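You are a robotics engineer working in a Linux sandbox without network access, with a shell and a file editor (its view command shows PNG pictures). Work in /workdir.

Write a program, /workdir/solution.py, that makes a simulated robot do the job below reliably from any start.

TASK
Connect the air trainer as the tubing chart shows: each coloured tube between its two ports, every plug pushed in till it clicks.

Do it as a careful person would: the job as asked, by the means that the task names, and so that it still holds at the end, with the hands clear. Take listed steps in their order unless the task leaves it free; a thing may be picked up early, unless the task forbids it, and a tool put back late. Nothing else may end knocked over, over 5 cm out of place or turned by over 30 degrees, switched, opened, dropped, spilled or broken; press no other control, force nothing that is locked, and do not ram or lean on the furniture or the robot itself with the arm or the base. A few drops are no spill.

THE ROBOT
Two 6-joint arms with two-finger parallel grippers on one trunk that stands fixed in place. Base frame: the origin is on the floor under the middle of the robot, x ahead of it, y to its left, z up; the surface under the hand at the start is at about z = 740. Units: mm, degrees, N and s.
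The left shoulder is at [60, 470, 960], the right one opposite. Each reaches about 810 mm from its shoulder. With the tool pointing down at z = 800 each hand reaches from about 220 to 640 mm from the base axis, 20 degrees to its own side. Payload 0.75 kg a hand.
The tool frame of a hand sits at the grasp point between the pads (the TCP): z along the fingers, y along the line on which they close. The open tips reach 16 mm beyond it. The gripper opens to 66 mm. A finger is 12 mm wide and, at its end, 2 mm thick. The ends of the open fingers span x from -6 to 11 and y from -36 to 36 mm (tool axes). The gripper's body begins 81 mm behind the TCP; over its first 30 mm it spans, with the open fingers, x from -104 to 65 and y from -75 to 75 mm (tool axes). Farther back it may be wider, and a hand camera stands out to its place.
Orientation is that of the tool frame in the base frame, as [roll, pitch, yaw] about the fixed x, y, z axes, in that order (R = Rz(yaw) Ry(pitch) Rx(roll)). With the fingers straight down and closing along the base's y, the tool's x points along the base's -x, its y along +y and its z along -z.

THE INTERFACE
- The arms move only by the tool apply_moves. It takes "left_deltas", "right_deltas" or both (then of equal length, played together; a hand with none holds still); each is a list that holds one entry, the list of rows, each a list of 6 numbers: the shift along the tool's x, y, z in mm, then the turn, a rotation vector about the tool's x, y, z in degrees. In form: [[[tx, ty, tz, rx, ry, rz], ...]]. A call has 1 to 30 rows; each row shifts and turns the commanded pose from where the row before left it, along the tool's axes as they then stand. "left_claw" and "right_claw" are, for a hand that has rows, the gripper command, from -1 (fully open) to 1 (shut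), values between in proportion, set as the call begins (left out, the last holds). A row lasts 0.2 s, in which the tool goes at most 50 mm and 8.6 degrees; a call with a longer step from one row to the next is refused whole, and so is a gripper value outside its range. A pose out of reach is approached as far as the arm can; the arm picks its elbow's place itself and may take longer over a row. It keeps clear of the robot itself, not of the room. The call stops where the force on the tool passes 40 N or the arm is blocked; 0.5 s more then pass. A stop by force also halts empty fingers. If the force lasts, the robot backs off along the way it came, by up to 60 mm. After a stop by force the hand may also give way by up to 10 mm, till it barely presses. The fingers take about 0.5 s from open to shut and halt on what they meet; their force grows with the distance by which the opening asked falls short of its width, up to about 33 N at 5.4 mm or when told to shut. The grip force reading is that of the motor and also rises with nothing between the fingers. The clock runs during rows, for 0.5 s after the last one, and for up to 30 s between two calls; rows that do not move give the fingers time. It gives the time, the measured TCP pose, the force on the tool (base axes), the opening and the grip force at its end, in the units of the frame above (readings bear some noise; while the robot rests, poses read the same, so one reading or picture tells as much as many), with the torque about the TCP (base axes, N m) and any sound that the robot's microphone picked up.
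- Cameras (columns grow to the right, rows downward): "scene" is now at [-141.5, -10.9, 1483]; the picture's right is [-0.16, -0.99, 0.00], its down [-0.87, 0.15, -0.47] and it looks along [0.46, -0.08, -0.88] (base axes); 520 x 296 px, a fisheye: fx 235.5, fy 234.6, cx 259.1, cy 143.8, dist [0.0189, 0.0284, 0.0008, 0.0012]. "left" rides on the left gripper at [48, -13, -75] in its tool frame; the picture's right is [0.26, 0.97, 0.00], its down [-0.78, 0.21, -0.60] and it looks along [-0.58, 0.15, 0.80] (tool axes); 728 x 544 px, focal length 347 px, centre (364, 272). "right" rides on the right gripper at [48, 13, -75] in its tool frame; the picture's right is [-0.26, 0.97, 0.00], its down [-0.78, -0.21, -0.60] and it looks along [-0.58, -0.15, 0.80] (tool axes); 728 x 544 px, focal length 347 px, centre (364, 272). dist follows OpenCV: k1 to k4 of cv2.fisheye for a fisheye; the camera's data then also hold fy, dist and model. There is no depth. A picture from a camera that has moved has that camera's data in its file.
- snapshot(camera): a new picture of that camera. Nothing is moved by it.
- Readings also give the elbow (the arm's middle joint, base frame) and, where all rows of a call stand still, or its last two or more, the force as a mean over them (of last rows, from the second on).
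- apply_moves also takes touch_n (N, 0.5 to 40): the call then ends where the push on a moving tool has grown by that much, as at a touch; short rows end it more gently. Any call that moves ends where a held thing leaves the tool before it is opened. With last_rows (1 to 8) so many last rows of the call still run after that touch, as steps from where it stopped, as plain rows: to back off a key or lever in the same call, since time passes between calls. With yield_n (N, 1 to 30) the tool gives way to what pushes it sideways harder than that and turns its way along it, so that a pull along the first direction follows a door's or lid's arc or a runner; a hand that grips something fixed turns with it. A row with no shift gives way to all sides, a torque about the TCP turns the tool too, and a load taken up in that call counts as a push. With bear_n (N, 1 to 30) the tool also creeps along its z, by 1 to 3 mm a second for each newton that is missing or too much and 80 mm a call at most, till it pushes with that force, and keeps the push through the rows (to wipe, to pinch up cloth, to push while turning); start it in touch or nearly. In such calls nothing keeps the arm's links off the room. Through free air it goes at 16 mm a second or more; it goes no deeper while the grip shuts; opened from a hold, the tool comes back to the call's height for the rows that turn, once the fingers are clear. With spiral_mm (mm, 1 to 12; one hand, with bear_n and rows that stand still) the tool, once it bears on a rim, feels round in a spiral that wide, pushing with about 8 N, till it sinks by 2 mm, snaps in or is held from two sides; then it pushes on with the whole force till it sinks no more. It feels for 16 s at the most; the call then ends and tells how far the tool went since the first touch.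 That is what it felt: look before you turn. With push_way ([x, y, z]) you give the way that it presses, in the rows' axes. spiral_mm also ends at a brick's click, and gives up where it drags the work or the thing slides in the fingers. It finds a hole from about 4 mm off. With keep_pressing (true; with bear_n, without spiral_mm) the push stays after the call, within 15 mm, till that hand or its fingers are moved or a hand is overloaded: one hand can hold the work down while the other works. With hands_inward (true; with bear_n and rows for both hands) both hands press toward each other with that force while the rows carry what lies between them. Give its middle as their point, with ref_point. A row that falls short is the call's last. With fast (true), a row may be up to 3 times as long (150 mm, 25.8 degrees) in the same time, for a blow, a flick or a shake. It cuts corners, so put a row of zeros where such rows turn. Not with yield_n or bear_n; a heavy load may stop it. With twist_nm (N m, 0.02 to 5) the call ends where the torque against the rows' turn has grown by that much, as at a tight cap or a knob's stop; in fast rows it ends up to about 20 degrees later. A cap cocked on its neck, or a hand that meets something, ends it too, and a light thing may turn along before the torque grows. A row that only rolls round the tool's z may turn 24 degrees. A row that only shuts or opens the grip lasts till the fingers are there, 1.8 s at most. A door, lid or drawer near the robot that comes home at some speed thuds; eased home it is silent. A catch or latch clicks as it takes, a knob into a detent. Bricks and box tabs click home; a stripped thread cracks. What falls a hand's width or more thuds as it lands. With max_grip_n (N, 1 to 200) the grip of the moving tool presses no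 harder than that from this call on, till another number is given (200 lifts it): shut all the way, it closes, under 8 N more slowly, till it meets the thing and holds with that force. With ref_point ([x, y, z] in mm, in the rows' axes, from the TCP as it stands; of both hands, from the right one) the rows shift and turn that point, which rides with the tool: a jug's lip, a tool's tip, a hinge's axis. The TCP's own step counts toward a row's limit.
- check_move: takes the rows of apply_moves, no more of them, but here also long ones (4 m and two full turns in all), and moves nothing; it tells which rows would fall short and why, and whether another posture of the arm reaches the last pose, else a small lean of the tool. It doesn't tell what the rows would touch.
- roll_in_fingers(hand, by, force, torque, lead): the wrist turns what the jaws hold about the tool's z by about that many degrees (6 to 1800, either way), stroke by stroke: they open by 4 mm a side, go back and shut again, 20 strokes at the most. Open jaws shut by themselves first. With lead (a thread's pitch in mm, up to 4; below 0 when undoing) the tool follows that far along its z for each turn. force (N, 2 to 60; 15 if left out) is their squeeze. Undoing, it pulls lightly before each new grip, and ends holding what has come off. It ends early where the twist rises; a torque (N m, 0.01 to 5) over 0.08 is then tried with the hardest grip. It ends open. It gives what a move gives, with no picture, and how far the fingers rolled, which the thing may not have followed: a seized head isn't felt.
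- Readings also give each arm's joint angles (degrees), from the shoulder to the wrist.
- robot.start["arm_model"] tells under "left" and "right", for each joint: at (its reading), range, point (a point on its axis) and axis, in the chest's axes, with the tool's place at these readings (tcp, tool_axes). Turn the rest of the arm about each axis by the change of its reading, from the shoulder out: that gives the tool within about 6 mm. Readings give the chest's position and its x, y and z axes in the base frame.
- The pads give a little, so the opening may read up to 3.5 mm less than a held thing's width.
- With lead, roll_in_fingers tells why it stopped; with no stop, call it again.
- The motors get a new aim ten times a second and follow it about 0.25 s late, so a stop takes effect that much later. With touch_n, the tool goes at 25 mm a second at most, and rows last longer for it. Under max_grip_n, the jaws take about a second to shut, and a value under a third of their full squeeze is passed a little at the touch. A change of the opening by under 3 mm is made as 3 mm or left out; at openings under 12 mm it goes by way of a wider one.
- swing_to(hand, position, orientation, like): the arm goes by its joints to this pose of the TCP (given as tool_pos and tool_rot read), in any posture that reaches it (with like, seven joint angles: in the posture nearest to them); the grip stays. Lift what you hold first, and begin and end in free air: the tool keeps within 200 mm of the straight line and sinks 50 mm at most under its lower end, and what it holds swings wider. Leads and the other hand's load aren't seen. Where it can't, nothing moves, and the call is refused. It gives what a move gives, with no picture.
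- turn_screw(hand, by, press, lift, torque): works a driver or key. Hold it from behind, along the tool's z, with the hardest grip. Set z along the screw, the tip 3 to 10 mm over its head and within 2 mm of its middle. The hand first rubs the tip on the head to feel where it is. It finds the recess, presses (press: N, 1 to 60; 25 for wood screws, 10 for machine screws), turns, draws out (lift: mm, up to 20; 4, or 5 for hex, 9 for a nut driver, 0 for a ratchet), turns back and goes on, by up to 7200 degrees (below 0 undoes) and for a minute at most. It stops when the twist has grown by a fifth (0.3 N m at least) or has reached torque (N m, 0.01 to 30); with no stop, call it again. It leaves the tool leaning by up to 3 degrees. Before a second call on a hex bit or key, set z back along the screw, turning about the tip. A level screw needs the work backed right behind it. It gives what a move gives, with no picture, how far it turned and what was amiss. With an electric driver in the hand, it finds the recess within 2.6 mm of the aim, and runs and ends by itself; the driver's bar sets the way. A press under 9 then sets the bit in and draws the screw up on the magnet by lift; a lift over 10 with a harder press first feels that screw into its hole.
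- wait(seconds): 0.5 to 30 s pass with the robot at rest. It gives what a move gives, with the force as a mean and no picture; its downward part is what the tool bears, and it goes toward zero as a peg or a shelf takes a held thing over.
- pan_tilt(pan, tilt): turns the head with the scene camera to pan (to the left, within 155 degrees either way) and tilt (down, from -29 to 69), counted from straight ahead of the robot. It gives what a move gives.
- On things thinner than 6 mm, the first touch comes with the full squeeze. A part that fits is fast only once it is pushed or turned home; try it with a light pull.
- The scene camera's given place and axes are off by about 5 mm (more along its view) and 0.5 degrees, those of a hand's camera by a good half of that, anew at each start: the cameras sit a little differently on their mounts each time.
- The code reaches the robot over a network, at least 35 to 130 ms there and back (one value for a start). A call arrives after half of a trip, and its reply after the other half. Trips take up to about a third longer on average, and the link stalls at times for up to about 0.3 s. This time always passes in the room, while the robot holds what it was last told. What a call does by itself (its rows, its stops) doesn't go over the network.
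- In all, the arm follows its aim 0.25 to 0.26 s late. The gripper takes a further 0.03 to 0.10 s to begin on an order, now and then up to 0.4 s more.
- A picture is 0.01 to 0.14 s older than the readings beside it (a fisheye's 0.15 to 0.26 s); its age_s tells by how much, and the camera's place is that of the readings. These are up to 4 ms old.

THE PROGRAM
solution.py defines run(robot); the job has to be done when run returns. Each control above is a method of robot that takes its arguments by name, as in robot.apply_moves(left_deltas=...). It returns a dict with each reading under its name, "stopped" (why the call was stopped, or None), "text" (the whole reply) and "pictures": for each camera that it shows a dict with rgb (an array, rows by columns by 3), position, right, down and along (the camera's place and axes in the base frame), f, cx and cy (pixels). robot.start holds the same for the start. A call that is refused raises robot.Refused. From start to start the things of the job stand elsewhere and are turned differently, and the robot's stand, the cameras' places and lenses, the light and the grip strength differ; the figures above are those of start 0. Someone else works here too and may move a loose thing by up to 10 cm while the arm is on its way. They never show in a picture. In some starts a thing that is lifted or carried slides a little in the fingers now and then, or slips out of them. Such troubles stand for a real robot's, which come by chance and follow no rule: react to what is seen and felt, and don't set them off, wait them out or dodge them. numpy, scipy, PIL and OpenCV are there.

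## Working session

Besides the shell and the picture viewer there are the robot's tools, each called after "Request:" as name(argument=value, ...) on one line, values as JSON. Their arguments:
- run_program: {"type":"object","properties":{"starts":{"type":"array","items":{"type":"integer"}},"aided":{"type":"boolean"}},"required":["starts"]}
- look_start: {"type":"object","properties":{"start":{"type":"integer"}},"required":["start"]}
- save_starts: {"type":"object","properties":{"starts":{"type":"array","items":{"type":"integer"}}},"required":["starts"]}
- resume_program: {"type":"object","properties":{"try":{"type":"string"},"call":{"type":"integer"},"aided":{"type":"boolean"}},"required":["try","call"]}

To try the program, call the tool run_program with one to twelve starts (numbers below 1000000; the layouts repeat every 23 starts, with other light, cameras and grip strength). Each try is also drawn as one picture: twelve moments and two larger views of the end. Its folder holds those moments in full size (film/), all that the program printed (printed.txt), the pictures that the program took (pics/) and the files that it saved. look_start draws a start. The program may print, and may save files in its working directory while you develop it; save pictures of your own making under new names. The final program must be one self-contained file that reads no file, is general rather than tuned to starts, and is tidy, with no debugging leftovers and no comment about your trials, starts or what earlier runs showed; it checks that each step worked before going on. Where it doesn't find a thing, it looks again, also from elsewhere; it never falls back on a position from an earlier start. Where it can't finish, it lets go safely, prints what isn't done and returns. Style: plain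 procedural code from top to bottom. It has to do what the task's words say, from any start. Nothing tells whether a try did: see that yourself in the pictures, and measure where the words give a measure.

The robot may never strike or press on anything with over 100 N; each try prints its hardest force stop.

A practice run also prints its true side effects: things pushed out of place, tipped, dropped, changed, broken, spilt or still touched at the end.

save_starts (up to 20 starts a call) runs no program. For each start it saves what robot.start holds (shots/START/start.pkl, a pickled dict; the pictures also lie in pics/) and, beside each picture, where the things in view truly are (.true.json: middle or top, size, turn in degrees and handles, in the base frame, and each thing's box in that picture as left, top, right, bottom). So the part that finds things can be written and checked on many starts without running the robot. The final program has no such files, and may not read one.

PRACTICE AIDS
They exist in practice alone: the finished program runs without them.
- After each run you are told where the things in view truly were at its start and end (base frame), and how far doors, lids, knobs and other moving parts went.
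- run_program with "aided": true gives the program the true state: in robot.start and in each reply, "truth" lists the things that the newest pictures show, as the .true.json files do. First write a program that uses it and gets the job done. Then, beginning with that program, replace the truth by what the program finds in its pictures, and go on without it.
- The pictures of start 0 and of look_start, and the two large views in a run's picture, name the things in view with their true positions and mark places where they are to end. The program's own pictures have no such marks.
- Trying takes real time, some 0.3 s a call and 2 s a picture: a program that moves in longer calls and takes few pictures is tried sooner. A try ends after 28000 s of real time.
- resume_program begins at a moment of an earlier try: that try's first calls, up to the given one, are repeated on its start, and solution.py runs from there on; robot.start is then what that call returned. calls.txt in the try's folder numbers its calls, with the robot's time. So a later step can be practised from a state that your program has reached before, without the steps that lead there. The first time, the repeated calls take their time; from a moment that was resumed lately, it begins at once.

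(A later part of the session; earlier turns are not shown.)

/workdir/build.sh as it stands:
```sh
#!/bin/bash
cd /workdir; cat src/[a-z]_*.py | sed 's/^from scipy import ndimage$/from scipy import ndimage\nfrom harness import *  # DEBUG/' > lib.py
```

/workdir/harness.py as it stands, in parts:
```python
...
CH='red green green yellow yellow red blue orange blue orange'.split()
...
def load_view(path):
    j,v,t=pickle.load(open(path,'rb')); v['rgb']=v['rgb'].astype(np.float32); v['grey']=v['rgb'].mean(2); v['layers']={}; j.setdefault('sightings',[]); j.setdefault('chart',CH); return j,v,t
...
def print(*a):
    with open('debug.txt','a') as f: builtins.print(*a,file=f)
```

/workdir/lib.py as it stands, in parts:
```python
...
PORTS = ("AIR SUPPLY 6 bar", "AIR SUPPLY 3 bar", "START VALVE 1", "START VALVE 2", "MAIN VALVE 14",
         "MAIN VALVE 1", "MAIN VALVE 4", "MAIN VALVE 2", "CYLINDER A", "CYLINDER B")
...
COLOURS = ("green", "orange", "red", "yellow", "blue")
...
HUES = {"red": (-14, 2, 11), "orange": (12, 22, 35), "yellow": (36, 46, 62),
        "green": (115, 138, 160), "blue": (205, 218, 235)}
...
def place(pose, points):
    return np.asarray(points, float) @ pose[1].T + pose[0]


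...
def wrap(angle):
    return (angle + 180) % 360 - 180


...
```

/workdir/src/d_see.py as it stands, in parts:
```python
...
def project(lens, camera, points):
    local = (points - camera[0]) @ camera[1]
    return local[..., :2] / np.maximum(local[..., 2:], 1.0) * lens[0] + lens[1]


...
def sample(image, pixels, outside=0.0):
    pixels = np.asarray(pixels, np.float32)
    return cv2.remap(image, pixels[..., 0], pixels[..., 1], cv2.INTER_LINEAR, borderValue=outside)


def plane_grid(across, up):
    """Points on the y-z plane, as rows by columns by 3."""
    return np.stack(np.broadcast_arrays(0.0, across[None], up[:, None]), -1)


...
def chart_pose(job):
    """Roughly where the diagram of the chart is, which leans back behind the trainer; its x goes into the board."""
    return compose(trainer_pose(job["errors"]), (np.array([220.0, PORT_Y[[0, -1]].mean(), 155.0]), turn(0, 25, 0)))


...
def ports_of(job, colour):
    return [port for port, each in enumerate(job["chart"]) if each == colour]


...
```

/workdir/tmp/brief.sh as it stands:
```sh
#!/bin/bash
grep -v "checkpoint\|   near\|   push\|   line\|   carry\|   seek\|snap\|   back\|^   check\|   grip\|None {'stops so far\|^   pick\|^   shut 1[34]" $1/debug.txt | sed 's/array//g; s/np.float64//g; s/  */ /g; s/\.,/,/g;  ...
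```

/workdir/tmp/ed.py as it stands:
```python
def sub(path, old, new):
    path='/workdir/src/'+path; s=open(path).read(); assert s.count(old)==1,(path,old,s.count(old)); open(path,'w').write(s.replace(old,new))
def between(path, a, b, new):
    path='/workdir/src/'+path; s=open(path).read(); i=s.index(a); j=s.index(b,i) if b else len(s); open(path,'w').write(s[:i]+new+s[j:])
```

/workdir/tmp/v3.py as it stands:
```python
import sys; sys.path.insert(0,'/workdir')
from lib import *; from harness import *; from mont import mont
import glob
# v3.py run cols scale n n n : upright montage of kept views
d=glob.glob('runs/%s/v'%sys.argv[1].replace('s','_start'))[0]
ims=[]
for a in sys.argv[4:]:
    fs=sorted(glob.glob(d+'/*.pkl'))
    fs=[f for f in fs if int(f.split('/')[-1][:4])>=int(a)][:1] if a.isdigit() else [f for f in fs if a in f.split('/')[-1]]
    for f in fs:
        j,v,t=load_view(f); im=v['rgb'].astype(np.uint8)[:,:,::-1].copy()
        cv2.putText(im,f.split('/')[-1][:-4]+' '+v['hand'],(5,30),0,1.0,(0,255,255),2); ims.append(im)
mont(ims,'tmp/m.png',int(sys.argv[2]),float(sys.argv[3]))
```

```bash
cd /workdir && python3 - <<'E'
import sys; sys.path.insert(0,'tmp')
from ed import *
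between('d_see.py','def read_diagram(','def ports_of(','''def diagram_dots(job, view):
    """The dots of the chart from left to right, each as (column, row, hue of the line that runs down from it)."""
    grid = plane_grid(np.arange(400.0, -400, -1), np.arange(70.0, -90, -1))
    flat = 1 + sample(view["rgb"], project(view["lens"], view["camera"], place(chart_pose(job), grid)))
    discs = (cv2.getStructuringElement(cv2.MORPH_ELLIPSE, (size, size)) for size in (7, 17))
    without_strokes, without_dots = (cv2.morphologyEx(flat.mean(axis=2), cv2.MORPH_CLOSE, disc) for disc in discs)
    darkness = cv2.GaussianBlur(1 - without_strokes / without_dots, (0, 0), 2.0)
    peaks = (darkness == ndimage.maximum_filter(darkness, 15)) & (darkness > 0.25)
    lines = cv2.blur(flat, (2, 9))
    ink = cv2.cvtColor(lines / ndimage.grey_closing(lines, (1, 13, 1)), cv2.COLOR_RGB2HSV)
    dots = []
    for column, row in np.argwhere(peaks[:-15, 3:].T):
        hue, saturation, _ = max(ink[row + 15, column:column + 7], key=lambda pixel: pixel[1])
        if saturation > 0.25:
            dots.append((column, row, wrap(hue - 120) + 120))
    return dots


def read_diagram(job, view):
    """The colour of each port, from a row of dots whose hues fall into clear pairs. None if there is no such row."""
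    dots, rainbow = diagram_dots(job, view), sorted(2 * COLOURS, key=HUES.get)
    for (left, left_row, _), (right, right_row, _) in itertools.combinations(dots, 2):
        hues = np.array([hue for column, row, hue in dots if left <= column <= right
                         and abs(row - np.interp(column, (left, right), (left_row, right_row))) < 4])
        if len(hues) == len(PORTS):
            gaps, chart = np.diff(np.sort(hues)), [rainbow[rank] for rank in hues.argsort().argsort()]
            if gaps[1::2].min() > gaps[::2].max() and np.abs(hues - [HUES[each][1] for each in chart]).max() < 30:
                return chart
    return None


''')
E
./build.sh; cat > tmp/chart3.py <<'E'
import glob,sys,builtins
sys.path.insert(0,'/workdir')
from lib import *; from harness import *
rng=np.random.default_rng(0)
res={}
for f in sorted(glob.glob(sys.argv[1])):
    j,v,t=load_view(f); base=read_diagram(j,v); rgb=v['rgb']
    for name,fn in (('plain',lambda x:x),('dark',lambda x:0.45*x+rng.normal(0,3,x.shape)),('blur',lambda x:cv2.GaussianBlur(x,(0,0),1.3)),('bright',lambda x:x*1.4),('brighter',lambda x:x*1.8),('warm',lambda x:x*[1.15,1,0.8]),('cold',lambda x:x*[0.85,1,1.2]),('noise',lambda x:x+rng.normal(0,9,x.shape))):
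        v['rgb']=np.clip(fn(rgb),0,255).astype(np.float32); r=read_diagram(j,v)
        res.setdefault((base is not None,name),[]).append('.' if r==CH else '-' if r is None else 'X')
for k,x in sorted(res.items()): builtins.print(k,''.join(x))
E
python3 tmp/chart3.py 'runs/04[56]_*/v/*chart.pkl'
```

```text
(False, 'blur') ---------------------
(False, 'bright') ---------------------
(False, 'brighter') ---------------------
(False, 'cold') ---------------------
(False, 'dark') ---------------------
(False, 'noise') ---------------------
(False, 'plain') ---------------------
(False, 'warm') ---------------------
(True, 'blur') .....................
(True, 'bright') .....................
(True, 'brighter') ......-.........-....
(True, 'cold') .....................
(True, 'dark') .....................
(True, 'noise') .....................
(True, 'plain') .....................
(True, 'warm') .....................
```

Request:
run_program(starts=[74,75,76,77,78,79,80,81,82,83,84,85])

```text
start 74: the program ran to its end; ended at 618 s after 501 calls; force stops 0; side effects: none; picture: runs/047_start74/film.png
truly, at the start (base frame, mm): red link tube middle [282.0, 11.0, 743.0]; red tube plug middle [414.0, 83.0, 747.0], turned -92.0 degrees; red tube plug middle [409.0, -74.0, 747.0], turned -92.0 degrees; green link tube middle [304.0, 224.0, 743.0]; green tube plug middle [399.0, 219.0, 747.0], turned -114.0 degrees; green tube plug middle [371.0, 156.0, 747.0], turned -114.0 degrees; yellow link tube middle [350.0, -259.0, 743.0]; yellow tube plug middle [435.0, -216.0, 747.0], turned -84.0 degrees; yellow tube plug middle [442.0, -284.0, 747.0], turned -84.0 degrees; blue link tube middle [381.0, 400.0, 743.0]; blue tube plug middle [478.0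, 425.0, 747.0], turned -96.0 degrees; blue tube plug middle [471.0, 357.0, 747.0], turned -96.0 degrees; orange link tube middle [370.0, -79.0, 744.0]; orange tube plug middle [470.0, -32.0, 747.0], turned -84.0 degrees; orange tube plug middle [482.0, -98.0, 747.0], turned -83.0 degrees
truly, at the end (base frame, mm): red link tube middle [403.0, 215.0, 756.0]; red tube plug middle [509.0, 63.0, 780.0], turned -91.0 degrees; green link tube middle [422.0, 278.0, 768.0]; green tube plug middle [509.0, 318.0, 780.0], turned -90.0 degrees; green tube plug middle [509.0, 238.0, 780.0], turned -90.0 degrees; yellow link tube middle [424.0, 147.0, 762.0]; yellow tube plug middle [509.0, 187.0, 780.0], turned -90.0 degrees; yellow tube plug middle [509.0, 109.0, 780.0], turned -90.0 degrees; blue link tube middle [419.0, -41.0, 765.0]; blue tube plug middle [509.0, 17.0, 780.0], turned -91.0 degrees; blue tube plug middle [509.0, -97.0, 780.0], turned -89.0 degrees; orange link tube middle [412.0, -115.0, 761.0]; orange tube plug middle [509.0, -29.0, 780.0], turned -90.0 degrees; orange tube plug middle [509.0, -203.0, 780.0], turned -90.0 degrees
truly, parts that move: start valve button slides from 0 (shut) to 5 (open) mm: -0 at the start, -0 to -0 on the way, -0 at the end
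FILLED 10  {'   shift': 2, 'RETAKE': 1, 'CHART': 1}

start 75: the program ran to its end; ended at 589 s after 485 calls; force stops 0; side effects: none; picture: runs/047_start75/film.png
truly, at the start (base frame, mm): red link tube middle [297.0, -66.0, 744.0]; red tube plug middle [381.0, 58.0, 748.0], turned -62.0 degrees; red tube plug middle [446.0, -73.0, 747.0], turned -66.0 degrees; green link tube middle [362.0, 51.0, 743.0]; green tube plug middle [424.0, 123.0, 747.0], turned -62.0 degrees; green tube plug middle [457.0, 63.0, 747.0], turned -62.0 degrees; yellow link tube middle [370.0, -334.0, 743.0]; yellow tube plug middle [461.0, -361.0, 747.0], turned -127.0 degrees; yellow tube plug middle [420.0, -415.0, 747.0], turned -127.0 degrees; blue link tube middle [382.0, 180.0, 743.0]; blue tube plug middle [437.0, 263.0, 747.0], turned -54.0 degrees; blue tube plug middle [477.0, 208.0, 747.0], turned -54.0 degrees; orange link tube middle [329.0, -142.0, 744.0]; orange tube plug middle [442.0, -138.0, 748.0], turned -104.0 degrees; orange tube plug middle [421.0, -202.0, 747.0], turned -105.0 degrees; start valve button middle [567.0, 63.0, 830.0], slid to -0.0 (shut 0.0, open 5.0)
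truly, at the end (base frame, mm): red link tube middle [402.0, 67.0, 757.0]; red tube plug middle [509.0, 222.0, 780.0], turned -90.0 degrees; green link tube middle [423.0, 128.0, 766.0]; green tube plug middle [509.0, 168.0, 780.0], turned -90.0 degrees; green tube plug middle [509.0, 88.0, 780.0], turned -90.0 degrees; yellow link tube middle [422.0, -3.0, 770.0]; yellow tube plug middle [509.0, 37.0, 780.0], turned -90.0 degrees; yellow tube plug middle [509.0, -41.0, 780.0], turned -90.0 degrees; blue link tube middle [420.0, -192.0, 763.0]; blue tube plug middle [509.0, -247.0, 780.0], turned -90.0 degrees; orange link tube middle [412.0, -265.0, 760.0]; orange tube plug middle [509.0, -179.0, 780.0], turned -90.0 degrees; orange tube plug middle [509.0, -353.0, 780.0], turned -90.0 degrees
truly, parts that move: start valve button slides from 0 (shut) to 5 (open) mm: -0 at the start, -0 to -0 on the way, -0 at the end
FILLED 10  {'   shift': 2, 'CHART': 1}

start 76: the program ran to its end; ended at 787 s after 675 calls; force stops 1, the hardest at 40 N; side effects: none; picture: runs/047_start76/film.png
truly, at the start (base frame, mm): red link tube middle [312.0, 153.0, 743.0]; red tube plug middle [461.0, 143.0, 747.0], turned -124.0 degrees; red tube plug middle [377.0, 19.0, 747.0], turned -124.0 degrees; green link tube middle [367.0, 269.0, 743.0]; green tube plug middle [459.0, 255.0, 747.0], turned -122.0 degrees; green tube plug middle [424.0, 197.0, 747.0], turned -122.0 degrees; yellow link tube middle [297.0, -110.0, 745.0]; yellow tube plug middle [395.0, -129.0, 747.0], turned -118.0 degrees; yellow tube plug middle [352.0, -182.0, 747.0], turned -119.0 degrees; blue link tube middle [247.0, 368.0, 743.0]; blue tube plug middle [346.0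, 383.0, 747.0], turned -102.0 degrees; blue tube plug middle [332.0, 316.0, 747.0], turned -102.0 degrees; orange link tube middle [355.0, -97.0, 743.0]; orange tube plug middle [463.0, -130.0, 747.0], turned -124.0 degrees; orange tube plug middle [424.0, -183.0, 747.0], turned -122.0 degrees; start valve button middle [567.0, 163.0, 830.0], slid to -0.0 (shut 0.0, open 5.0)
truly, at the end (base frame, mm): red link tube middle [403.0, 167.0, 757.0]; red tube plug middle [509.0, 322.0, 780.0], turned -90.0 degrees; red tube plug middle [509.0, 13.0, 780.0], turned -90.0 degrees; green link tube middle [425.0, 227.0, 766.0]; green tube plug middle [509.0, 268.0, 780.0], turned -90.0 degrees; green tube plug middle [509.0, 188.0, 780.0], turned -90.0 degrees; yellow link tube middle [422.0, 98.0, 773.0]; yellow tube plug middle [509.0, 137.0, 780.0], turned -90.0 degrees; yellow tube plug middle [509.0, 59.0, 780.0], turned -90.0 degrees; blue link tube middle [420.0, -93.0, 780.0]; blue tube plug middle [509.0, -33.0, 780.0], turned -89.0 degrees; blue tube plug middle [509.0, -147.0, 780.0], turned -90.0 degrees; orange link tube middle [412.0, -168.0, 761.0]; orange tube plug middle [509.0, -79.0, 780.0], turned -90.0 degrees; orange tube plug middle [509.0, -253.0, 780.0], turned -90.0 degrees
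truly, parts that move: start valve button slides from 0 (shut) to 5 (open) mm: -0 at the start, -0 to -0 on the way, -0 at the end
FILLED 10  {'FAILED stuck': 2, 'FAILED missed': 1, 'FAILED pinch': 1, '   shift': 4, 'back 0': 1, 'COVERED': 2, '   draw': 1, 'CHART': 1}

start 77: the program ran to its end; ended at 569 s after 490 calls; force stops 0; side effects: none; picture: runs/047_start77/film.png
truly, at the start (base frame, mm): red link tube middle [325.0, 167.0, 743.0]; red tube plug middle [449.0, 251.0, 747.0], turned -86.0 degrees; red tube plug middle [459.0, 101.0, 747.0], turned -86.0 degrees; green link tube middle [276.0, 241.0, 744.0]; green tube plug middle [326.0, 322.0, 747.0], turned -53.0 degrees; green tube plug middle [367.0, 268.0, 747.0], turned -53.0 degrees; yellow link tube middle [386.0, -185.0, 743.0]; yellow tube plug middle [472.0, -145.0, 747.0], turned -86.0 degrees; yellow tube plug middle [476.0, -213.0, 747.0], turned -86.0 degrees; blue link tube middle [410.0, 586.0, 743.0]; blue tube plug middle [463.0, 501.0, 747.0], turned -129.0 degrees; orange link tube middle [305.0, 5.0, 743.0]; orange tube plug middle [415.0, 27.0, 747.0], turned -96.0 degrees; orange tube plug middle [408.0, -40.0, 747.0], turned -96.0 degrees; start valve button middle [567.0, 263.0, 830.0], slid to -0.0 (shut 0.0, open 5.0)
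truly, at the end (base frame, mm): red link tube middle [402.0, 269.0, 757.0]; red tube plug middle [509.0, 113.0, 780.0], turned -90.0 degrees; green link tube middle [423.0, 333.0, 766.0]; green tube plug middle [509.0, 368.0, 780.0], turned -91.0 degrees; green tube plug middle [509.0, 288.0, 780.0], turned -90.0 degrees; yellow link tube middle [422.0, 198.0, 769.0]; yellow tube plug middle [509.0, 237.0, 780.0], turned -90.0 degrees; yellow tube plug middle [509.0, 159.0, 780.0], turned -90.0 degrees; blue link tube middle [420.0, 9.0, 763.0]; blue tube plug middle [509.0, 67.0, 780.0], turned -90.0 degrees; blue tube plug middle [509.0, -47.0, 780.0], turned -89.0 degrees; orange link tube middle [412.0, -66.0, 760.0]; orange tube plug middle [509.0, 21.0, 780.0], turned -90.0 degrees
truly, parts that move: start valve button slides from 0 (shut) to 5 (open) mm: -0 at the start, -0 to -0 on the way, -0 at the end
FILLED 10  {'   shift': 2, '   draw': 1, 'CHART': 1}

start 78: the program ran to its end; ended at 676 s after 575 calls; force stops 0; side effects: none; picture: runs/047_start78/film.png
truly, at the start (base frame, mm): red link tube middle [325.0, 43.0, 743.0]; red tube plug middle [422.0, 157.0, 747.0], turned -70.0 degrees; red tube plug middle [473.0, 16.0, 747.0], turned -70.0 degrees; green link tube middle [297.0, 282.0, 743.0]; green tube plug middle [391.0, 292.0, 747.0], turned -105.0 degrees; green tube plug middle [374.0, 226.0, 747.0], turned -105.0 degrees; yellow link tube middle [358.0, -189.0, 743.0]; yellow tube plug middle [446.0, -155.0, 748.0], turned -90.0 degrees; yellow tube plug middle [447.0, -223.0, 747.0], turned -90.0 degrees; blue link tube middle [425.0, 401.0, 743.0]; blue tube plug middle [506.0, 460.0, 747.0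], turned -74.0 degrees; blue tube plug middle [525.0, 395.0, 747.0], turned -74.0 degrees; orange link tube middle [413.0, -135.0, 743.0]; orange tube plug middle [487.0, -107.0, 747.0], turned -57.0 degrees; orange tube plug middle [524.0, -164.0, 747.0], turned -57.0 degrees; start valve button middle [617.0, 213.0, 830.0], slid to -0.0 (shut 0.0, open 5.0)
truly, at the end (base frame, mm): red link tube middle [453.0, 218.0, 757.0]; red tube plug middle [559.0, 372.0, 780.0], turned -90.0 degrees; red tube plug middle [559.0, 63.0, 780.0], turned -91.0 degrees; green link tube middle [472.0, 278.0, 767.0]; green tube plug middle [559.0, 318.0, 780.0], turned -90.0 degrees; green tube plug middle [559.0, 238.0, 780.0], turned -90.0 degrees; yellow link tube middle [472.0, 149.0, 771.0]; yellow tube plug middle [559.0, 187.0, 780.0], turned -90.0 degrees; yellow tube plug middle [559.0, 109.0, 780.0], turned -90.0 degrees; blue link tube middle [471.0, -41.0, 763.0]; blue tube plug middle [559.0, 17.0, 780.0], turned -90.0 degrees; orange link tube middle [477.0, -93.0, 760.0]; orange tube plug middle [559.0, -203.0, 780.0], turned -90.0 degrees
truly, parts that move: start valve button slides from 0 (shut) to 5 (open) mm: -0 at the start, -0 to -0 on the way, -0 at the end
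FILLED 10  {'FAILED stuck': 2, '   shift': 3, 'RETAKE': 3, 'CHART': 2}

start 79: the program ran to its end; ended at 595 s after 486 calls; force stops 0; side effects: none; picture: runs/047_start79/film.png
truly, at the start (base frame, mm): red link tube middle [319.0, -60.0, 743.0]; red tube plug middle [423.0, 48.0, 747.0], turned -74.0 degrees; red tube plug middle [464.0, -96.0, 747.0], turned -74.0 degrees; green link tube middle [274.0, 126.0, 743.0]; green tube plug middle [369.0, 123.0, 747.0], turned -113.0 degrees; green tube plug middle [342.0, 60.0, 747.0], turned -113.0 degrees; yellow link tube middle [351.0, -302.0, 743.0]; yellow tube plug middle [435.0, -258.0, 747.0], turned -83.0 degrees; blue link tube middle [344.0, 357.0, 743.0]; blue tube plug middle [443.0, 363.0, 747.0], turned -106.0 degrees; blue tube plug middle [424.0, 298.0, 747.0], turned -106.0 degrees; orange link tube middle [280.0, -113.0, 744.0]; orange tube plug middle [390.0, -91.0, 747.0], turned -95.0 degrees; orange tube plug middle [382.0, -158.0, 747.0], turned -97.0 degrees; start valve button middle [567.0, 113.0, 830.0], slid to -0.0 (shut 0.0, open 5.0); tubing chart middle [730.0, -7.0, 873.0], turned -92.0 degrees
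truly, at the end (base frame, mm): red link tube middle [403.0, 117.0, 757.0]; red tube plug middle [509.0, 272.0, 780.0], turned -90.0 degrees; green link tube middle [422.0, 179.0, 767.0]; green tube plug middle [509.0, 218.0, 780.0], turned -90.0 degrees; green tube plug middle [509.0, 138.0, 780.0], turned -91.0 degrees; yellow link tube middle [422.0, 49.0, 769.0]; yellow tube plug middle [509.0, 87.0, 780.0], turned -90.0 degrees; yellow tube plug middle [509.0, 9.0, 780.0], turned -90.0 degrees; blue link tube middle [418.0, -141.0, 768.0]; blue tube plug middle [510.0, -197.0, 780.0], turned -90.0 degrees; orange link tube middle [412.0, -216.0, 761.0]; orange tube plug middle [510.0, -303.0, 780.0], turned -90.0 degrees
truly, parts that move: start valve button slides from 0 (shut) to 5 (open) mm: -0 at the start, -0 to -0 on the way, -0 at the end
FILLED 10  {'FAILED stuck': 1, '   shift': 2, 'LOST': 1, 'CHART': 1}

start 80: the program ran to its end; ended at 619 s after 495 calls; force stops 0; side effects: none; picture: runs/047_start80/film.png
truly, at the start (base frame, mm): red link tube middle [299.0, 29.0, 743.0]; red tube plug middle [383.0, 153.0, 747.0], turned -64.0 degrees; red tube plug middle [448.0, 17.0, 747.0], turned -64.0 degrees; green link tube middle [333.0, 252.0, 743.0]; green tube plug middle [416.0, 297.0, 747.0], turned -83.0 degrees; green tube plug middle [425.0, 230.0, 747.0], turned -83.0 degrees; yellow link tube middle [311.0, -236.0, 743.0]; yellow tube plug middle [405.0, -248.0, 747.0], turned -118.0 degrees; yellow tube plug middle [373.0, -308.0, 747.0], turned -118.0 degrees; blue link tube middle [310.0, 412.0, 743.0]; blue tube plug middle [410.0, 407.0, 747.0], turned -113.0 degrees; blue tube plug middle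 [384.0, 344.0, 747.0], turned -113.0 degrees; orange link tube middle [363.0, -130.0, 743.0]; orange tube plug middle [446.0, -55.0, 747.0], turned -65.0 degrees; orange tube plug middle [474.0, -117.0, 747.0], turned -65.0 degrees; start valve button middle [567.0, 163.0, 830.0], slid to -0.0 (shut 0.0, open 5.0)
truly, at the end (base frame, mm): red link tube middle [403.0, 168.0, 757.0]; red tube plug middle [509.0, 322.0, 780.0], turned -90.0 degrees; red tube plug middle [509.0, 13.0, 780.0], turned -90.0 degrees; green link tube middle [422.0, 229.0, 766.0]; green tube plug middle [509.0, 268.0, 780.0], turned -90.0 degrees; green tube plug middle [509.0, 188.0, 780.0], turned -90.0 degrees; yellow link tube middle [423.0, 100.0, 764.0]; yellow tube plug middle [509.0, 137.0, 780.0], turned -91.0 degrees; yellow tube plug middle [509.0, 59.0, 780.0], turned -90.0 degrees; blue link tube middle [419.0, -89.0, 765.0]; blue tube plug middle [509.0, -33.0, 780.0], turned -90.0 degrees; blue tube plug middle [510.0, -147.0, 780.0], turned -90.0 degrees; orange link tube middle [412.0, -166.0, 761.0]; orange tube plug middle [509.0, -79.0, 780.0], turned -90.0 degrees; orange tube plug middle [509.0, -253.0, 780.0], turned -90.0 degrees
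truly, parts that move: start valve button slides from 0 (shut) to 5 (open) mm: -0 at the start, -0 to -0 on the way, -0 at the end
FILLED 10  {'FAILED stuck': 1, '   shift': 2, 'COVERED': 1, '   draw': 1, 'SIDESTEP': 1, 'CHART': 1}

start 81: the program ran to its end; ended at 652 s after 536 calls; force stops 0; side effects: none; picture: runs/047_start81/film.png
truly, at the start (base frame, mm): red link tube middle [293.0, 46.0, 743.0]; red tube plug middle [420.0, 125.0, 747.0], turned -88.0 degrees; red tube plug middle [424.0, -25.0, 747.0], turned -88.0 degrees; green link tube middle [328.0, 190.0, 743.0]; green tube plug middle [404.0, 246.0, 747.0], turned -74.0 degrees; green tube plug middle [423.0, 181.0, 747.0], turned -74.0 degrees; yellow link tube middle [293.0, -332.0, 743.0]; yellow tube plug middle [365.0, -270.0, 747.0], turned -70.0 degrees; yellow tube plug middle [388.0, -334.0, 747.0], turned -70.0 degrees; blue link tube middle [366.0, 403.0, 743.0]; blue tube plug middle [465.0, 391.0, 747.0], turned -117.0 degrees; blue tube plug middle [434.0, 330.0, 747.0], turned -117.0 degrees; orange link tube middle [304.0, -207.0, 743.0]; orange tube plug middle [387.0, -132.0, 747.0], turned -66.0 degrees; orange tube plug middle [415.0, -194.0, 747.0], turned -66.0 degrees; start valve button middle [567.0, 113.0, 830.0], slid to -0.0 (shut 0.0, open 5.0)
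truly, at the end (base frame, mm): red link tube middle [403.0, 116.0, 757.0]; red tube plug middle [509.0, 272.0, 780.0], turned -90.0 degrees; green link tube middle [422.0, 178.0, 767.0]; green tube plug middle [509.0, 218.0, 780.0], turned -90.0 degrees; green tube plug middle [509.0, 138.0, 780.0], turned -90.0 degrees; yellow link tube middle [422.0, 48.0, 771.0]; yellow tube plug middle [510.0, 87.0, 780.0], turned -90.0 degrees; yellow tube plug middle [509.0, 9.0, 780.0], turned -90.0 degrees; blue link tube middle [420.0, -144.0, 765.0]; blue tube plug middle [509.0, -197.0, 780.0], turned -90.0 degrees; orange link tube middle [412.0, -217.0, 760.0]; orange tube plug middle [509.0, -303.0, 780.0], turned -90.0 degrees
truly, parts that move: start valve button slides from 0 (shut) to 5 (open) mm: -0 at the start, -0 to -0 on the way, -0 at the end
FILLED 10  {'FAILED stuck': 1, '   shift': 4, 'COVERED': 1, 'CHART': 1}

start 82: the program ran to its end; ended at 599 s after 516 calls; force stops 1, the hardest at 40 N; side effects: none; picture: runs/047_start82/film.png
truly, at the start (base frame, mm): red link tube middle [259.0, 57.0, 743.0]; red tube plug middle [397.0, 115.0, 747.0], turned -97.0 degrees; red tube plug middle [377.0, -34.0, 747.0], turned -97.0 degrees; green link tube middle [338.0, 198.0, 743.0]; green tube plug middle [402.0, 268.0, 747.0], turned -63.0 degrees; green tube plug middle [433.0, 207.0, 747.0], turned -63.0 degrees; yellow link tube middle [271.0, -262.0, 743.0]; yellow tube plug middle [344.0, -203.0, 747.0], turned -72.0 degrees; yellow tube plug middle [365.0, -267.0, 747.0], turned -72.0 degrees; blue link tube middle [352.0, 311.0, 743.0]; blue tube plug middle [449.0, 333.0, 747.0], turned -57.0 degrees;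 orange link tube middle [363.0, -104.0, 743.0]; orange tube plug middle [449.0, -32.0, 747.0], turned -68.0 degrees; orange tube plug middle [475.0, -95.0, 747.0], turned -68.0 degrees; start valve button middle [567.0, 163.0, 830.0], slid to -0.0 (shut 0.0, open 5.0)
truly, at the end (base frame, mm): red link tube middle [420.0, 171.0, 773.0]; red tube plug middle [509.0, 322.0, 780.0], turned -89.0 degrees; red tube plug middle [508.0, 13.0, 780.0], turned -90.0 degrees; green link tube middle [422.0, 228.0, 767.0]; green tube plug middle [509.0, 268.0, 780.0], turned -90.0 degrees; green tube plug middle [509.0, 188.0, 780.0], turned -90.0 degrees; yellow link tube middle [424.0, 106.0, 768.0]; yellow tube plug middle [509.0, 137.0, 780.0], turned -90.0 degrees; yellow tube plug middle [509.0, 59.0, 780.0], turned -90.0 degrees; blue link tube middle [419.0, -89.0, 771.0]; blue tube plug middle [510.0, -147.0, 780.0], turned 90.0 degrees; blue tube plug middle [510.0, -33.0, 780.0], turned 90.0 degrees; orange link tube middle [412.0, -166.0, 761.0]; orange tube plug middle [510.0, -79.0, 780.0], turned -90.0 degrees; orange tube plug middle [510.0, -253.0, 780.0], turned -90.0 degrees
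truly, parts that move: start valve button slides from 0 (shut) to 5 (open) mm: -0 at the start, -0 to -0 on the way, -0 at the end
FILLED 10  {'FAILED stuck': 1, '   shift': 2, 'SIDESTEP': 2, 'RETAKE': 1, 'CHART': 1}

start 83: the program ran to its end; ended at 558 s after 476 calls; force stops 0; side effects: none; picture: runs/047_start83/film.png
truly, at the start (base frame, mm): red link tube middle [300.0, 28.0, 743.0]; red tube plug middle [449.0, 41.0, 747.0], turned -115.0 degrees; red tube plug middle [385.0, -95.0, 747.0], turned -115.0 degrees; green link tube middle [359.0, 209.0, 743.0]; green tube plug middle [446.0, 247.0, 747.0], turned -87.0 degrees; green tube plug middle [449.0, 179.0, 747.0], turned -87.0 degrees; yellow link tube middle [370.0, -351.0, 743.0]; yellow tube plug middle [461.0, -325.0, 747.0], turned -95.0 degrees; yellow tube plug middle [455.0, -393.0, 747.0], turned -95.0 degrees; blue link tube middle [335.0, 320.0, 743.0]; blue tube plug middle [430.0, 351.0, 747.0], turned -92.0 degrees; blue tube plug middle [428.0, 283.0, 747.0], turned -92.0 degrees; orange link tube middle [347.0, -150.0, 743.0]; orange tube plug middle [451.0, -109.0, 747.0], turned -86.0 degrees; orange tube plug middle [455.0, -177.0, 747.0], turned -86.0 degrees; start valve button middle [567.0, 113.0, 830.0], slid to -0.0 (shut 0.0, open 5.0)
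truly, at the end (base frame, mm): red link tube middle [403.0, 118.0, 757.0]; red tube plug middle [509.0, 272.0, 780.0], turned -90.0 degrees; green link tube middle [422.0, 178.0, 768.0]; green tube plug middle [509.0, 218.0, 780.0], turned -90.0 degrees; green tube plug middle [509.0, 138.0, 780.0], turned -90.0 degrees; yellow link tube middle [424.0, 44.0, 765.0]; yellow tube plug middle [509.0, 87.0, 780.0], turned -90.0 degrees; yellow tube plug middle [509.0, 9.0, 780.0], turned -90.0 degrees; blue link tube middle [420.0, -145.0, 762.0]; blue tube plug middle [509.0, -197.0, 780.0], turned -90.0 degrees; orange link tube middle [412.0, -216.0, 760.0]; orange tube plug middle [509.0, -303.0, 780.0], turned -90.0 degrees
truly, parts that move: start valve button slides from 0 (shut) to 5 (open) mm: -0 at the start, -0 to -0 on the way, -0 at the end
FILLED 10  {'   shift': 2, 'CHART': 1}

start 84: the program ran to its end; ended at 656 s after 546 calls; force stops 0; side effects: none; picture: runs/047_start84/film.png
truly, at the start (base frame, mm): red link tube middle [276.0, -49.0, 743.0]; red tube plug middle [390.0, 48.0, 747.0], turned -79.0 degrees; red tube plug middle [417.0, -99.0, 747.0], turned -79.0 degrees; green link tube middle [335.0, 148.0, 743.0]; green tube plug middle [398.0, 220.0, 747.0], turned -62.0 degrees; green tube plug middle [429.0, 159.0, 747.0], turned -62.0 degrees; yellow link tube middle [340.0, -288.0, 743.0]; yellow tube plug middle [434.0, -271.0, 747.0], turned -101.0 degrees; yellow tube plug middle [421.0, -338.0, 747.0], turned -101.0 degrees; blue link tube middle [395.0, 381.0, 743.0]; blue tube plug middle [492.0, 403.0, 747.0], turned -97.0 degrees; blue tube plug middle [484.0, 336.0, 747.0], turned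 -97.0 degrees; orange link tube middle [362.0, -176.0, 743.0]; orange tube plug middle [469.0, -147.0, 747.0], turned -93.0 degrees; orange tube plug middle [466.0, -215.0, 747.0], turned -93.0 degrees; start valve button middle [567.0, 113.0, 830.0], slid to -0.0 (shut 0.0, open 5.0)
truly, at the end (base frame, mm): red link tube middle [402.0, 117.0, 756.0]; red tube plug middle [509.0, 272.0, 780.0], turned -90.0 degrees; green link tube middle [422.0, 178.0, 767.0]; green tube plug middle [509.0, 218.0, 780.0], turned -90.0 degrees; green tube plug middle [509.0, 138.0, 780.0], turned -90.0 degrees; yellow link tube middle [424.0, 41.0, 765.0]; yellow tube plug middle [509.0, 87.0, 780.0], turned -89.0 degrees; yellow tube plug middle [510.0, 9.0, 780.0], turned -90.0 degrees; blue link tube middle [419.0, -141.0, 763.0]; blue tube plug middle [509.0, -197.0, 780.0], turned -90.0 degrees; orange link tube middle [412.0, -216.0, 760.0]; orange tube plug middle [509.0, -303.0, 780.0], turned -90.0 degrees
truly, parts that move: start valve button slides from 0 (shut) to 5 (open) mm: -0 at the start, -0 to -0 on the way, -0 at the end
FILLED 10  {'   shift': 3, 'CHART': 1}

start 85: the program ran to its end; ended at 598 s after 512 calls; force stops 0; side effects: none; picture: runs/047_start85/film.png
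truly, at the start (base frame, mm): red link tube middle [321.0, 65.0, 743.0]; red tube plug middle [446.0, 148.0, 747.0], turned -87.0 degrees; green link tube middle [363.0, 266.0, 743.0]; green tube plug middle [451.0, 299.0, 747.0], turned -90.0 degrees; green tube plug middle [451.0, 231.0, 747.0], turned -90.0 degrees; yellow link tube middle [265.0, -205.0, 743.0]; yellow tube plug middle [362.0, -210.0, 747.0], turned -112.0 degrees; yellow tube plug middle [332.0, -272.0, 747.0], turned -114.0 degrees; blue link tube middle [329.0, 392.0, 743.0]; blue tube plug middle [415.0, 443.0, 747.0], turned -79.0 degrees; blue tube plug middle [427.0, 376.0, 747.0], turned -79.0 degrees; orange link tube middle [273.0, -114.0, 743.0]; orange tube plug middle [374.0, -70.0, 747.0], turned -80.0 degrees; orange tube plug middle [384.0, -136.0, 747.0], turned -90.0 degrees; start valve button middle [567.0, 163.0, 830.0], slid to -0.0 (shut 0.0, open 5.0)
truly, at the end (base frame, mm): red link tube middle [403.0, 167.0, 757.0]; red tube plug middle [509.0, 322.0, 780.0], turned -90.0 degrees; red tube plug middle [509.0, 13.0, 780.0], turned -90.0 degrees; green link tube middle [422.0, 229.0, 768.0]; green tube plug middle [509.0, 268.0, 780.0], turned -90.0 degrees; green tube plug middle [509.0, 188.0, 780.0], turned -90.0 degrees; yellow link tube middle [422.0, 103.0, 769.0]; yellow tube plug middle [509.0, 137.0, 780.0], turned -91.0 degrees; yellow tube plug middle [509.0, 59.0, 780.0], turned -90.0 degrees; blue link tube middle [427.0, -97.0, 771.0]; blue tube plug middle [509.0, -147.0, 780.0], turned -91.0 degrees; blue tube plug middle [509.0, -33.0, 780.0], turned -90.0 degrees; orange link tube middle [412.0, -166.0, 760.0]; orange tube plug middle [509.0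, -79.0, 780.0], turned -90.0 degrees; orange tube plug middle [509.0, -253.0, 780.0], turned -90.0 degrees
truly, parts that move: start valve button slides from 0 (shut) to 5 (open) mm: -0 at the start, -0 to -0 on the way, -0 at the end
FILLED 10  {'   shift': 3, 'CHART': 1}
```

```bash
cd /workdir && python3 tmp/v3.py 047s82 3 0.75 check && tmp/brief.sh runs/047_start82 | tail -40; grep -n "call [0-9]*\] [a-z]" runs/047_start82/debug.txt runs/047_start76/debug.txt | grep -v snap; grep "   check" runs/047_start82/debug.txt
```

```text
trainer [522. 151.8 779.6] -1.0816421543550097
CHART 0 370 ['red', 'green', 'green', 'yellow', 'yellow', 'red', 'blue', 'orange', 'blue', 'orange']
green call 49 [[434, 196, 748], 26, 2, [404, 257, 750], 26, 1] [False, 0.0, 2, 'left', 21]
green call 83 [[412, 269, 748], 50, 1] [False, 0.0, 1, 'left', 21]
orange call 120 [[ 470, -107, 747], 22, 9, [445, -43, 748], 21, 7] [False, 0.1, 9, 'right', 21]
orange call 157 [[444, -50, 747], 49, 7] [False, 0.0, 7, 'right', 21]
red call 192 [[396, 107, 751], -9, 0, [374, -42, 748], -8, 5] [False, 0.1, 0, 'left', 21]
red call 231 [[375, -36, 746], -65, 5] [False, 1.4, 5, 'left', 28]
yellow call 267 [[ 338, -211, 749], 17, 3, [ 358, -276, 751], 17, 4] [False, 38.7, 4, 'right', 28]
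 traced 47 plans 4 crossing 0
 shift right whole 152 [ 222.2 -295.4 742.6] -39 -51 cost 3.4 to [451.8 86.6 739.6]
 aside [-0.6, -0.8, -0. ], 1.0
 shut 3.1 miss [ 1.2 0.8 1.7 0.1 -0.3 0.1]
yellow call 305 [[420, 71, 749], -21, 3, [400, 59, 749], -4, 4] [False, 0.0, 3, 'left', 21]
 SIDESTEP [1.3 3.6]
 [call 313] stopped in row 1 left hand: the held thing left the tool 
 shut 0.0 miss [ 5.7 -2.2 13.6 -0.9 -1.1 0.2]
 FAILED stuck
yellow call 318 [[422, 72, 747], -30, 3, [402, 60, 751], -12, 4] [False, 1.0, 3, 'left', 13]
 SIDESTEP [1.5 3.1]
yellow call 350 [[421, 46, 746], -44, 4] [False, 0.1, 4, 'left', 21]
 RETAKE
 [call 402] sed its limit at 40 N the readings are from after the stop 
blue call 405 [[452, 321, 749], 32, 8, [416, 379, 751], 32, 6] [False, 24.2, 6, 'left', 28]
 traced 33 plans 4 crossing 0
 shift left whole 112 [337.6 255.1 742.5] 11 79 cost 2.9 to [436.9 -41.5 739.5]
 aside [ 0.1, -0.5, 0. ], 3.0
 shut 2.7 miss [-0.8 0.3 1.1 0.1 0.4 -0.1]
blue call 440 [[429, -44, 747], 18, 8, [362, 30, 747], 25, 6] [False, 0.0, 8, 'right', 21]
blue call 473 [[365, 23, 746], 72, 6] [False, 0.4, 6, 'right', 21]
All five tubes are connected.
runs/047_start82/debug.txt:117:  [call 313] stopped in row 1 (left hand): the held thing left the tool 
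runs/047_start82/debug.txt:161:  [call 402] sed its limit at 40 N (the readings are from after the stop) 
runs/047_start76/debug.txt:179:  [call 465] sed its limit at 40 N (the readings are from after the stop) 
   check [0, 1, 2, 3] {0: 15.4, 1: 15.9, 2: 15.7, 3: 15.2, 4: None}
   check [4, 5, 6, 7] {3: 14.7, 4: 14.7, 5: 13.8, 6: 16.1, 7: 14.8, 8: 15.2}
   check [8, 9] {8: 15.6, 9: 15.3, 7: 15.1}
```

View /workdir/tmp/m.png

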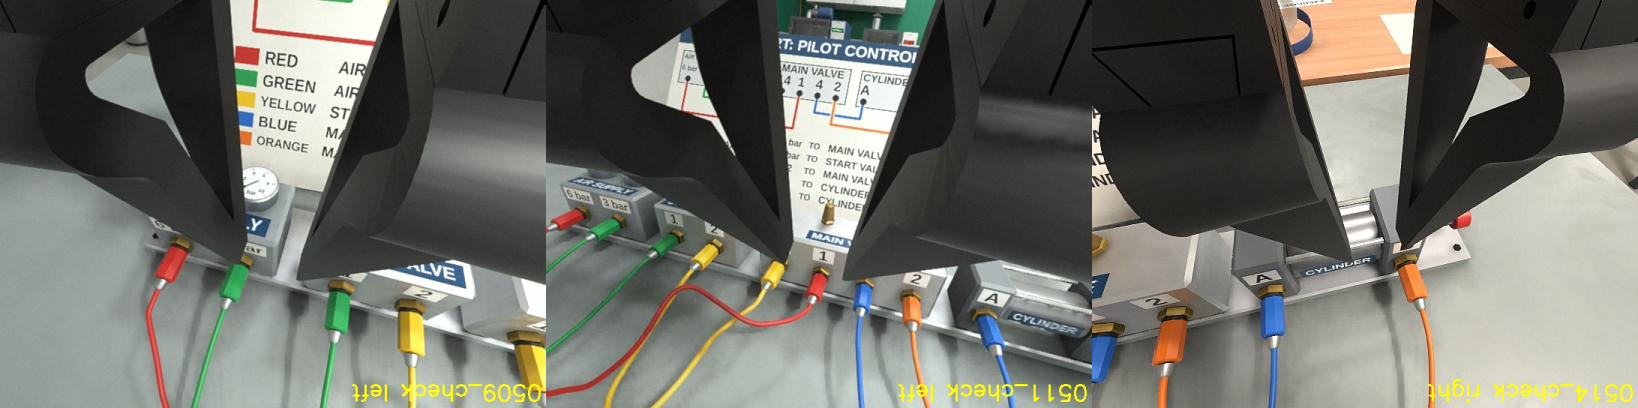

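```bash
cd /workdir && sed -n 120,164p runs/047_start82/debug.txt | sed 's/array//g; s/np.float64//g; s/  */ /g' | cut -c1-150; ls runs/047_start82/v | sed -n 38,70p | tr '\n' ' '; python3 tmp/v3.py 047s82 4 0.55 303 310 318 325 330 333 349 352 360 368 374 378
```

```text
checkpoint c315 at call 315
yellow call 318 [(([422., 72., 747.]), -30, 3), (([402., 60., 751.]), -12, 4)] [(False, (1.0), 3, 'left', 13)]
 pick left [420.2 72.2 748.9] -26 change [-1.4 0.2 1.5 0. 0. 3.2] match 0.91
 SIDESTEP [1.5 3.1]
 shut 14.8 miss [ 0.4 -0.6 0.6 -0.1 -0.1 0.1]
 grip [-0.4 -0.1 -0. 7.3 1.2 -0.3]
 line -38 True grip change [-1. 0.1 1.3 -4.9 3.4 0.7] tip [-39.1 -0.2 -5.3]
 line -24 True grip change [ 0.3 0.1 -0.5 -2.7 -2.3 -0.2] tip [-24.8 -0.6 -4.9]
 near -2.5 [-2.9 -1.2 0. ] [-4.3 4. 0.8]
 near 2.5 [ 1.1 0.5 -0.2] [-6.1 4.2 0.4]
 seek 2.0 [4. 0. 0.5] [-3.9 -0.8 -1.7]
 push 10.0 [0. 0.] [ 7.5 -0.5 0.8] [-11.9 1.8 -4. ] [-0.4 -0.6 -0.1] 0
 push 14.0 [0. 0.] [ 9.6 -0.5 0.9] [-16.2 1.5 -5.4] [-0.3 -0.4 -0.2] 0
 push 18.0 [0. 0.] [10.4 -1. 0.8] [-21.5 3.4 -4. ] [-0.1 -0.3 -0.1] 0
 [call 344] snap
 push 22.0 [0. 0.] [14.3 -1. 1.3] [-24.8 2.5 -5.8] [-0.2 -0.7 -0.3] 1
checkpoint c347 at call 347
yellow call 350 [(([421., 46., 746.]), -44, 4)] [(False, (0.1), 4, 'left', 21)]
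 pick left [420. 45.9 748.1] -45 change [-1. -0.2 2.6 0. 0. -0.7] match 0.99
 shut 14.0 miss [ 0.9 -0.3 2.9 -0. -0.1 0. ]
 grip [-0.8 0.1 -2.9 -0.1 0.4 1. ]
 RETAKE
 pick left [404.9 55.7 750.5] -54 change [ 2.4 -7.9 6.3 0. 0. -10.5] match 0.46
 pick left [405.4 55.8 750.1] -56 change [ 0.4 0.1 -0.4 0. 0. -1.2] match 0.94
 shut 14.8 miss [-0.2 -0.1 1.1 -0.1 0.2 -0. ]
 grip [ 3.5 0.2 -1.4 3. 1.1 -1.7]
 line -38 True grip change [ 0. -0. -0.5 4.3 -3.3 0.5] tip [-36.4 0.3 -3.4]
 line -24 True grip change [-0.2 -0. 0.2 1.5 0.8 0.4] tip [-22.4 1.6 -4.7]
 near -2.5 [-3. -0.3 -0.7] [-4.9 3.8 0.9]
 near 2.5 [ 1.4 0.5 -0.5] [-4.7 4.5 0.6]
 seek 2.0 [ 4.3 -0.2 1.7] [-3.5 -2.7 -2. ]
 push 10.0 [0. 0.] [ 5. -0.4 2.8] [-14.9 4.7 -1.6] [-0.1 -0.5 -0.1] 0
 push 11.0 [0. 0.] [ 5. -0.5 2.8] [-16.8 6.3 -2.5] [-0.1 -0.3 -0.4] 0
 push 11.0 [1.5 0. ] [ 5. -0.8 2.8] [-17. 6.9 -1.7] [-0.1 -0.3 -0.1] 0
 push 11.0 [-1.5 0. ] [ 8.2 -0.8 1.5] [-9.3 -2.3 -0.1] [-0.1 0.1 0.1] 0
 push 15.0 [-1.5 0. ] [ 8.6 -1.3 1.5] [-18.9 2.3 -2.7] [-0.1 -0. 0. ] 0
 push 19.0 [-1.5 0. ] [ 8.9 -1.7 1.6] [-20.2 1.2 -5.3] [ 0.1 -0.1 -0.3] 0
 push 22.0 [0. 0.] [ 9.1 -2.1 1.3] [-28.6 7.5 -7.2] [ 0. -0.7 -0.8] 0
 [call 397] snap
 push 22.0 [-3. 0.] [16.2 -1.2 1.3] [-16.6 -3.8 -2.5] [-0.5 -0.5 -0.2] 1
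checkpoint c400 at call 400
 [call 402] sed its limit at 40 N (the readings are from after the stop) 
blue call 405 [(([452., 321., 749.]), 32, 8), (([416., 379., 751.]), 32, 6)] [(False, (24.2), 6, 'left', 28)]
 traced 33 plans 4 crossing 0
 shift left whole 112 [337.6 255.1 742.5] 11 79 cost 2.9 to [436.9 -41.5 739.5]
0303_find.pkl 0305_find.pkl 0307_pick.pkl 0318_find.pkl 0320_pick.pkl 0327_held.pkl 0332_line.pkl 0334_line.pkl 0350_find.pkl 0352_pick.pkl 0360_held.pkl 0365_pick.pkl 0367_pick.pkl 0375_held.pkl 0381_line.pkl 0383_line.pkl 0405_find.pkl 0407_trace.pkl 0413_pinch.pkl 0415_pinch.pkl 0440_find.pkl 0442_pick.pkl 0449_held.pkl 0455_line.pkl 0457_line.pkl 0473_find.pkl 0475_pick.pkl 0483_held.pkl 0491_line.pkl 0493_line.pkl 0509_check.pkl 0511_check.pkl 0514_check.pkl 
```

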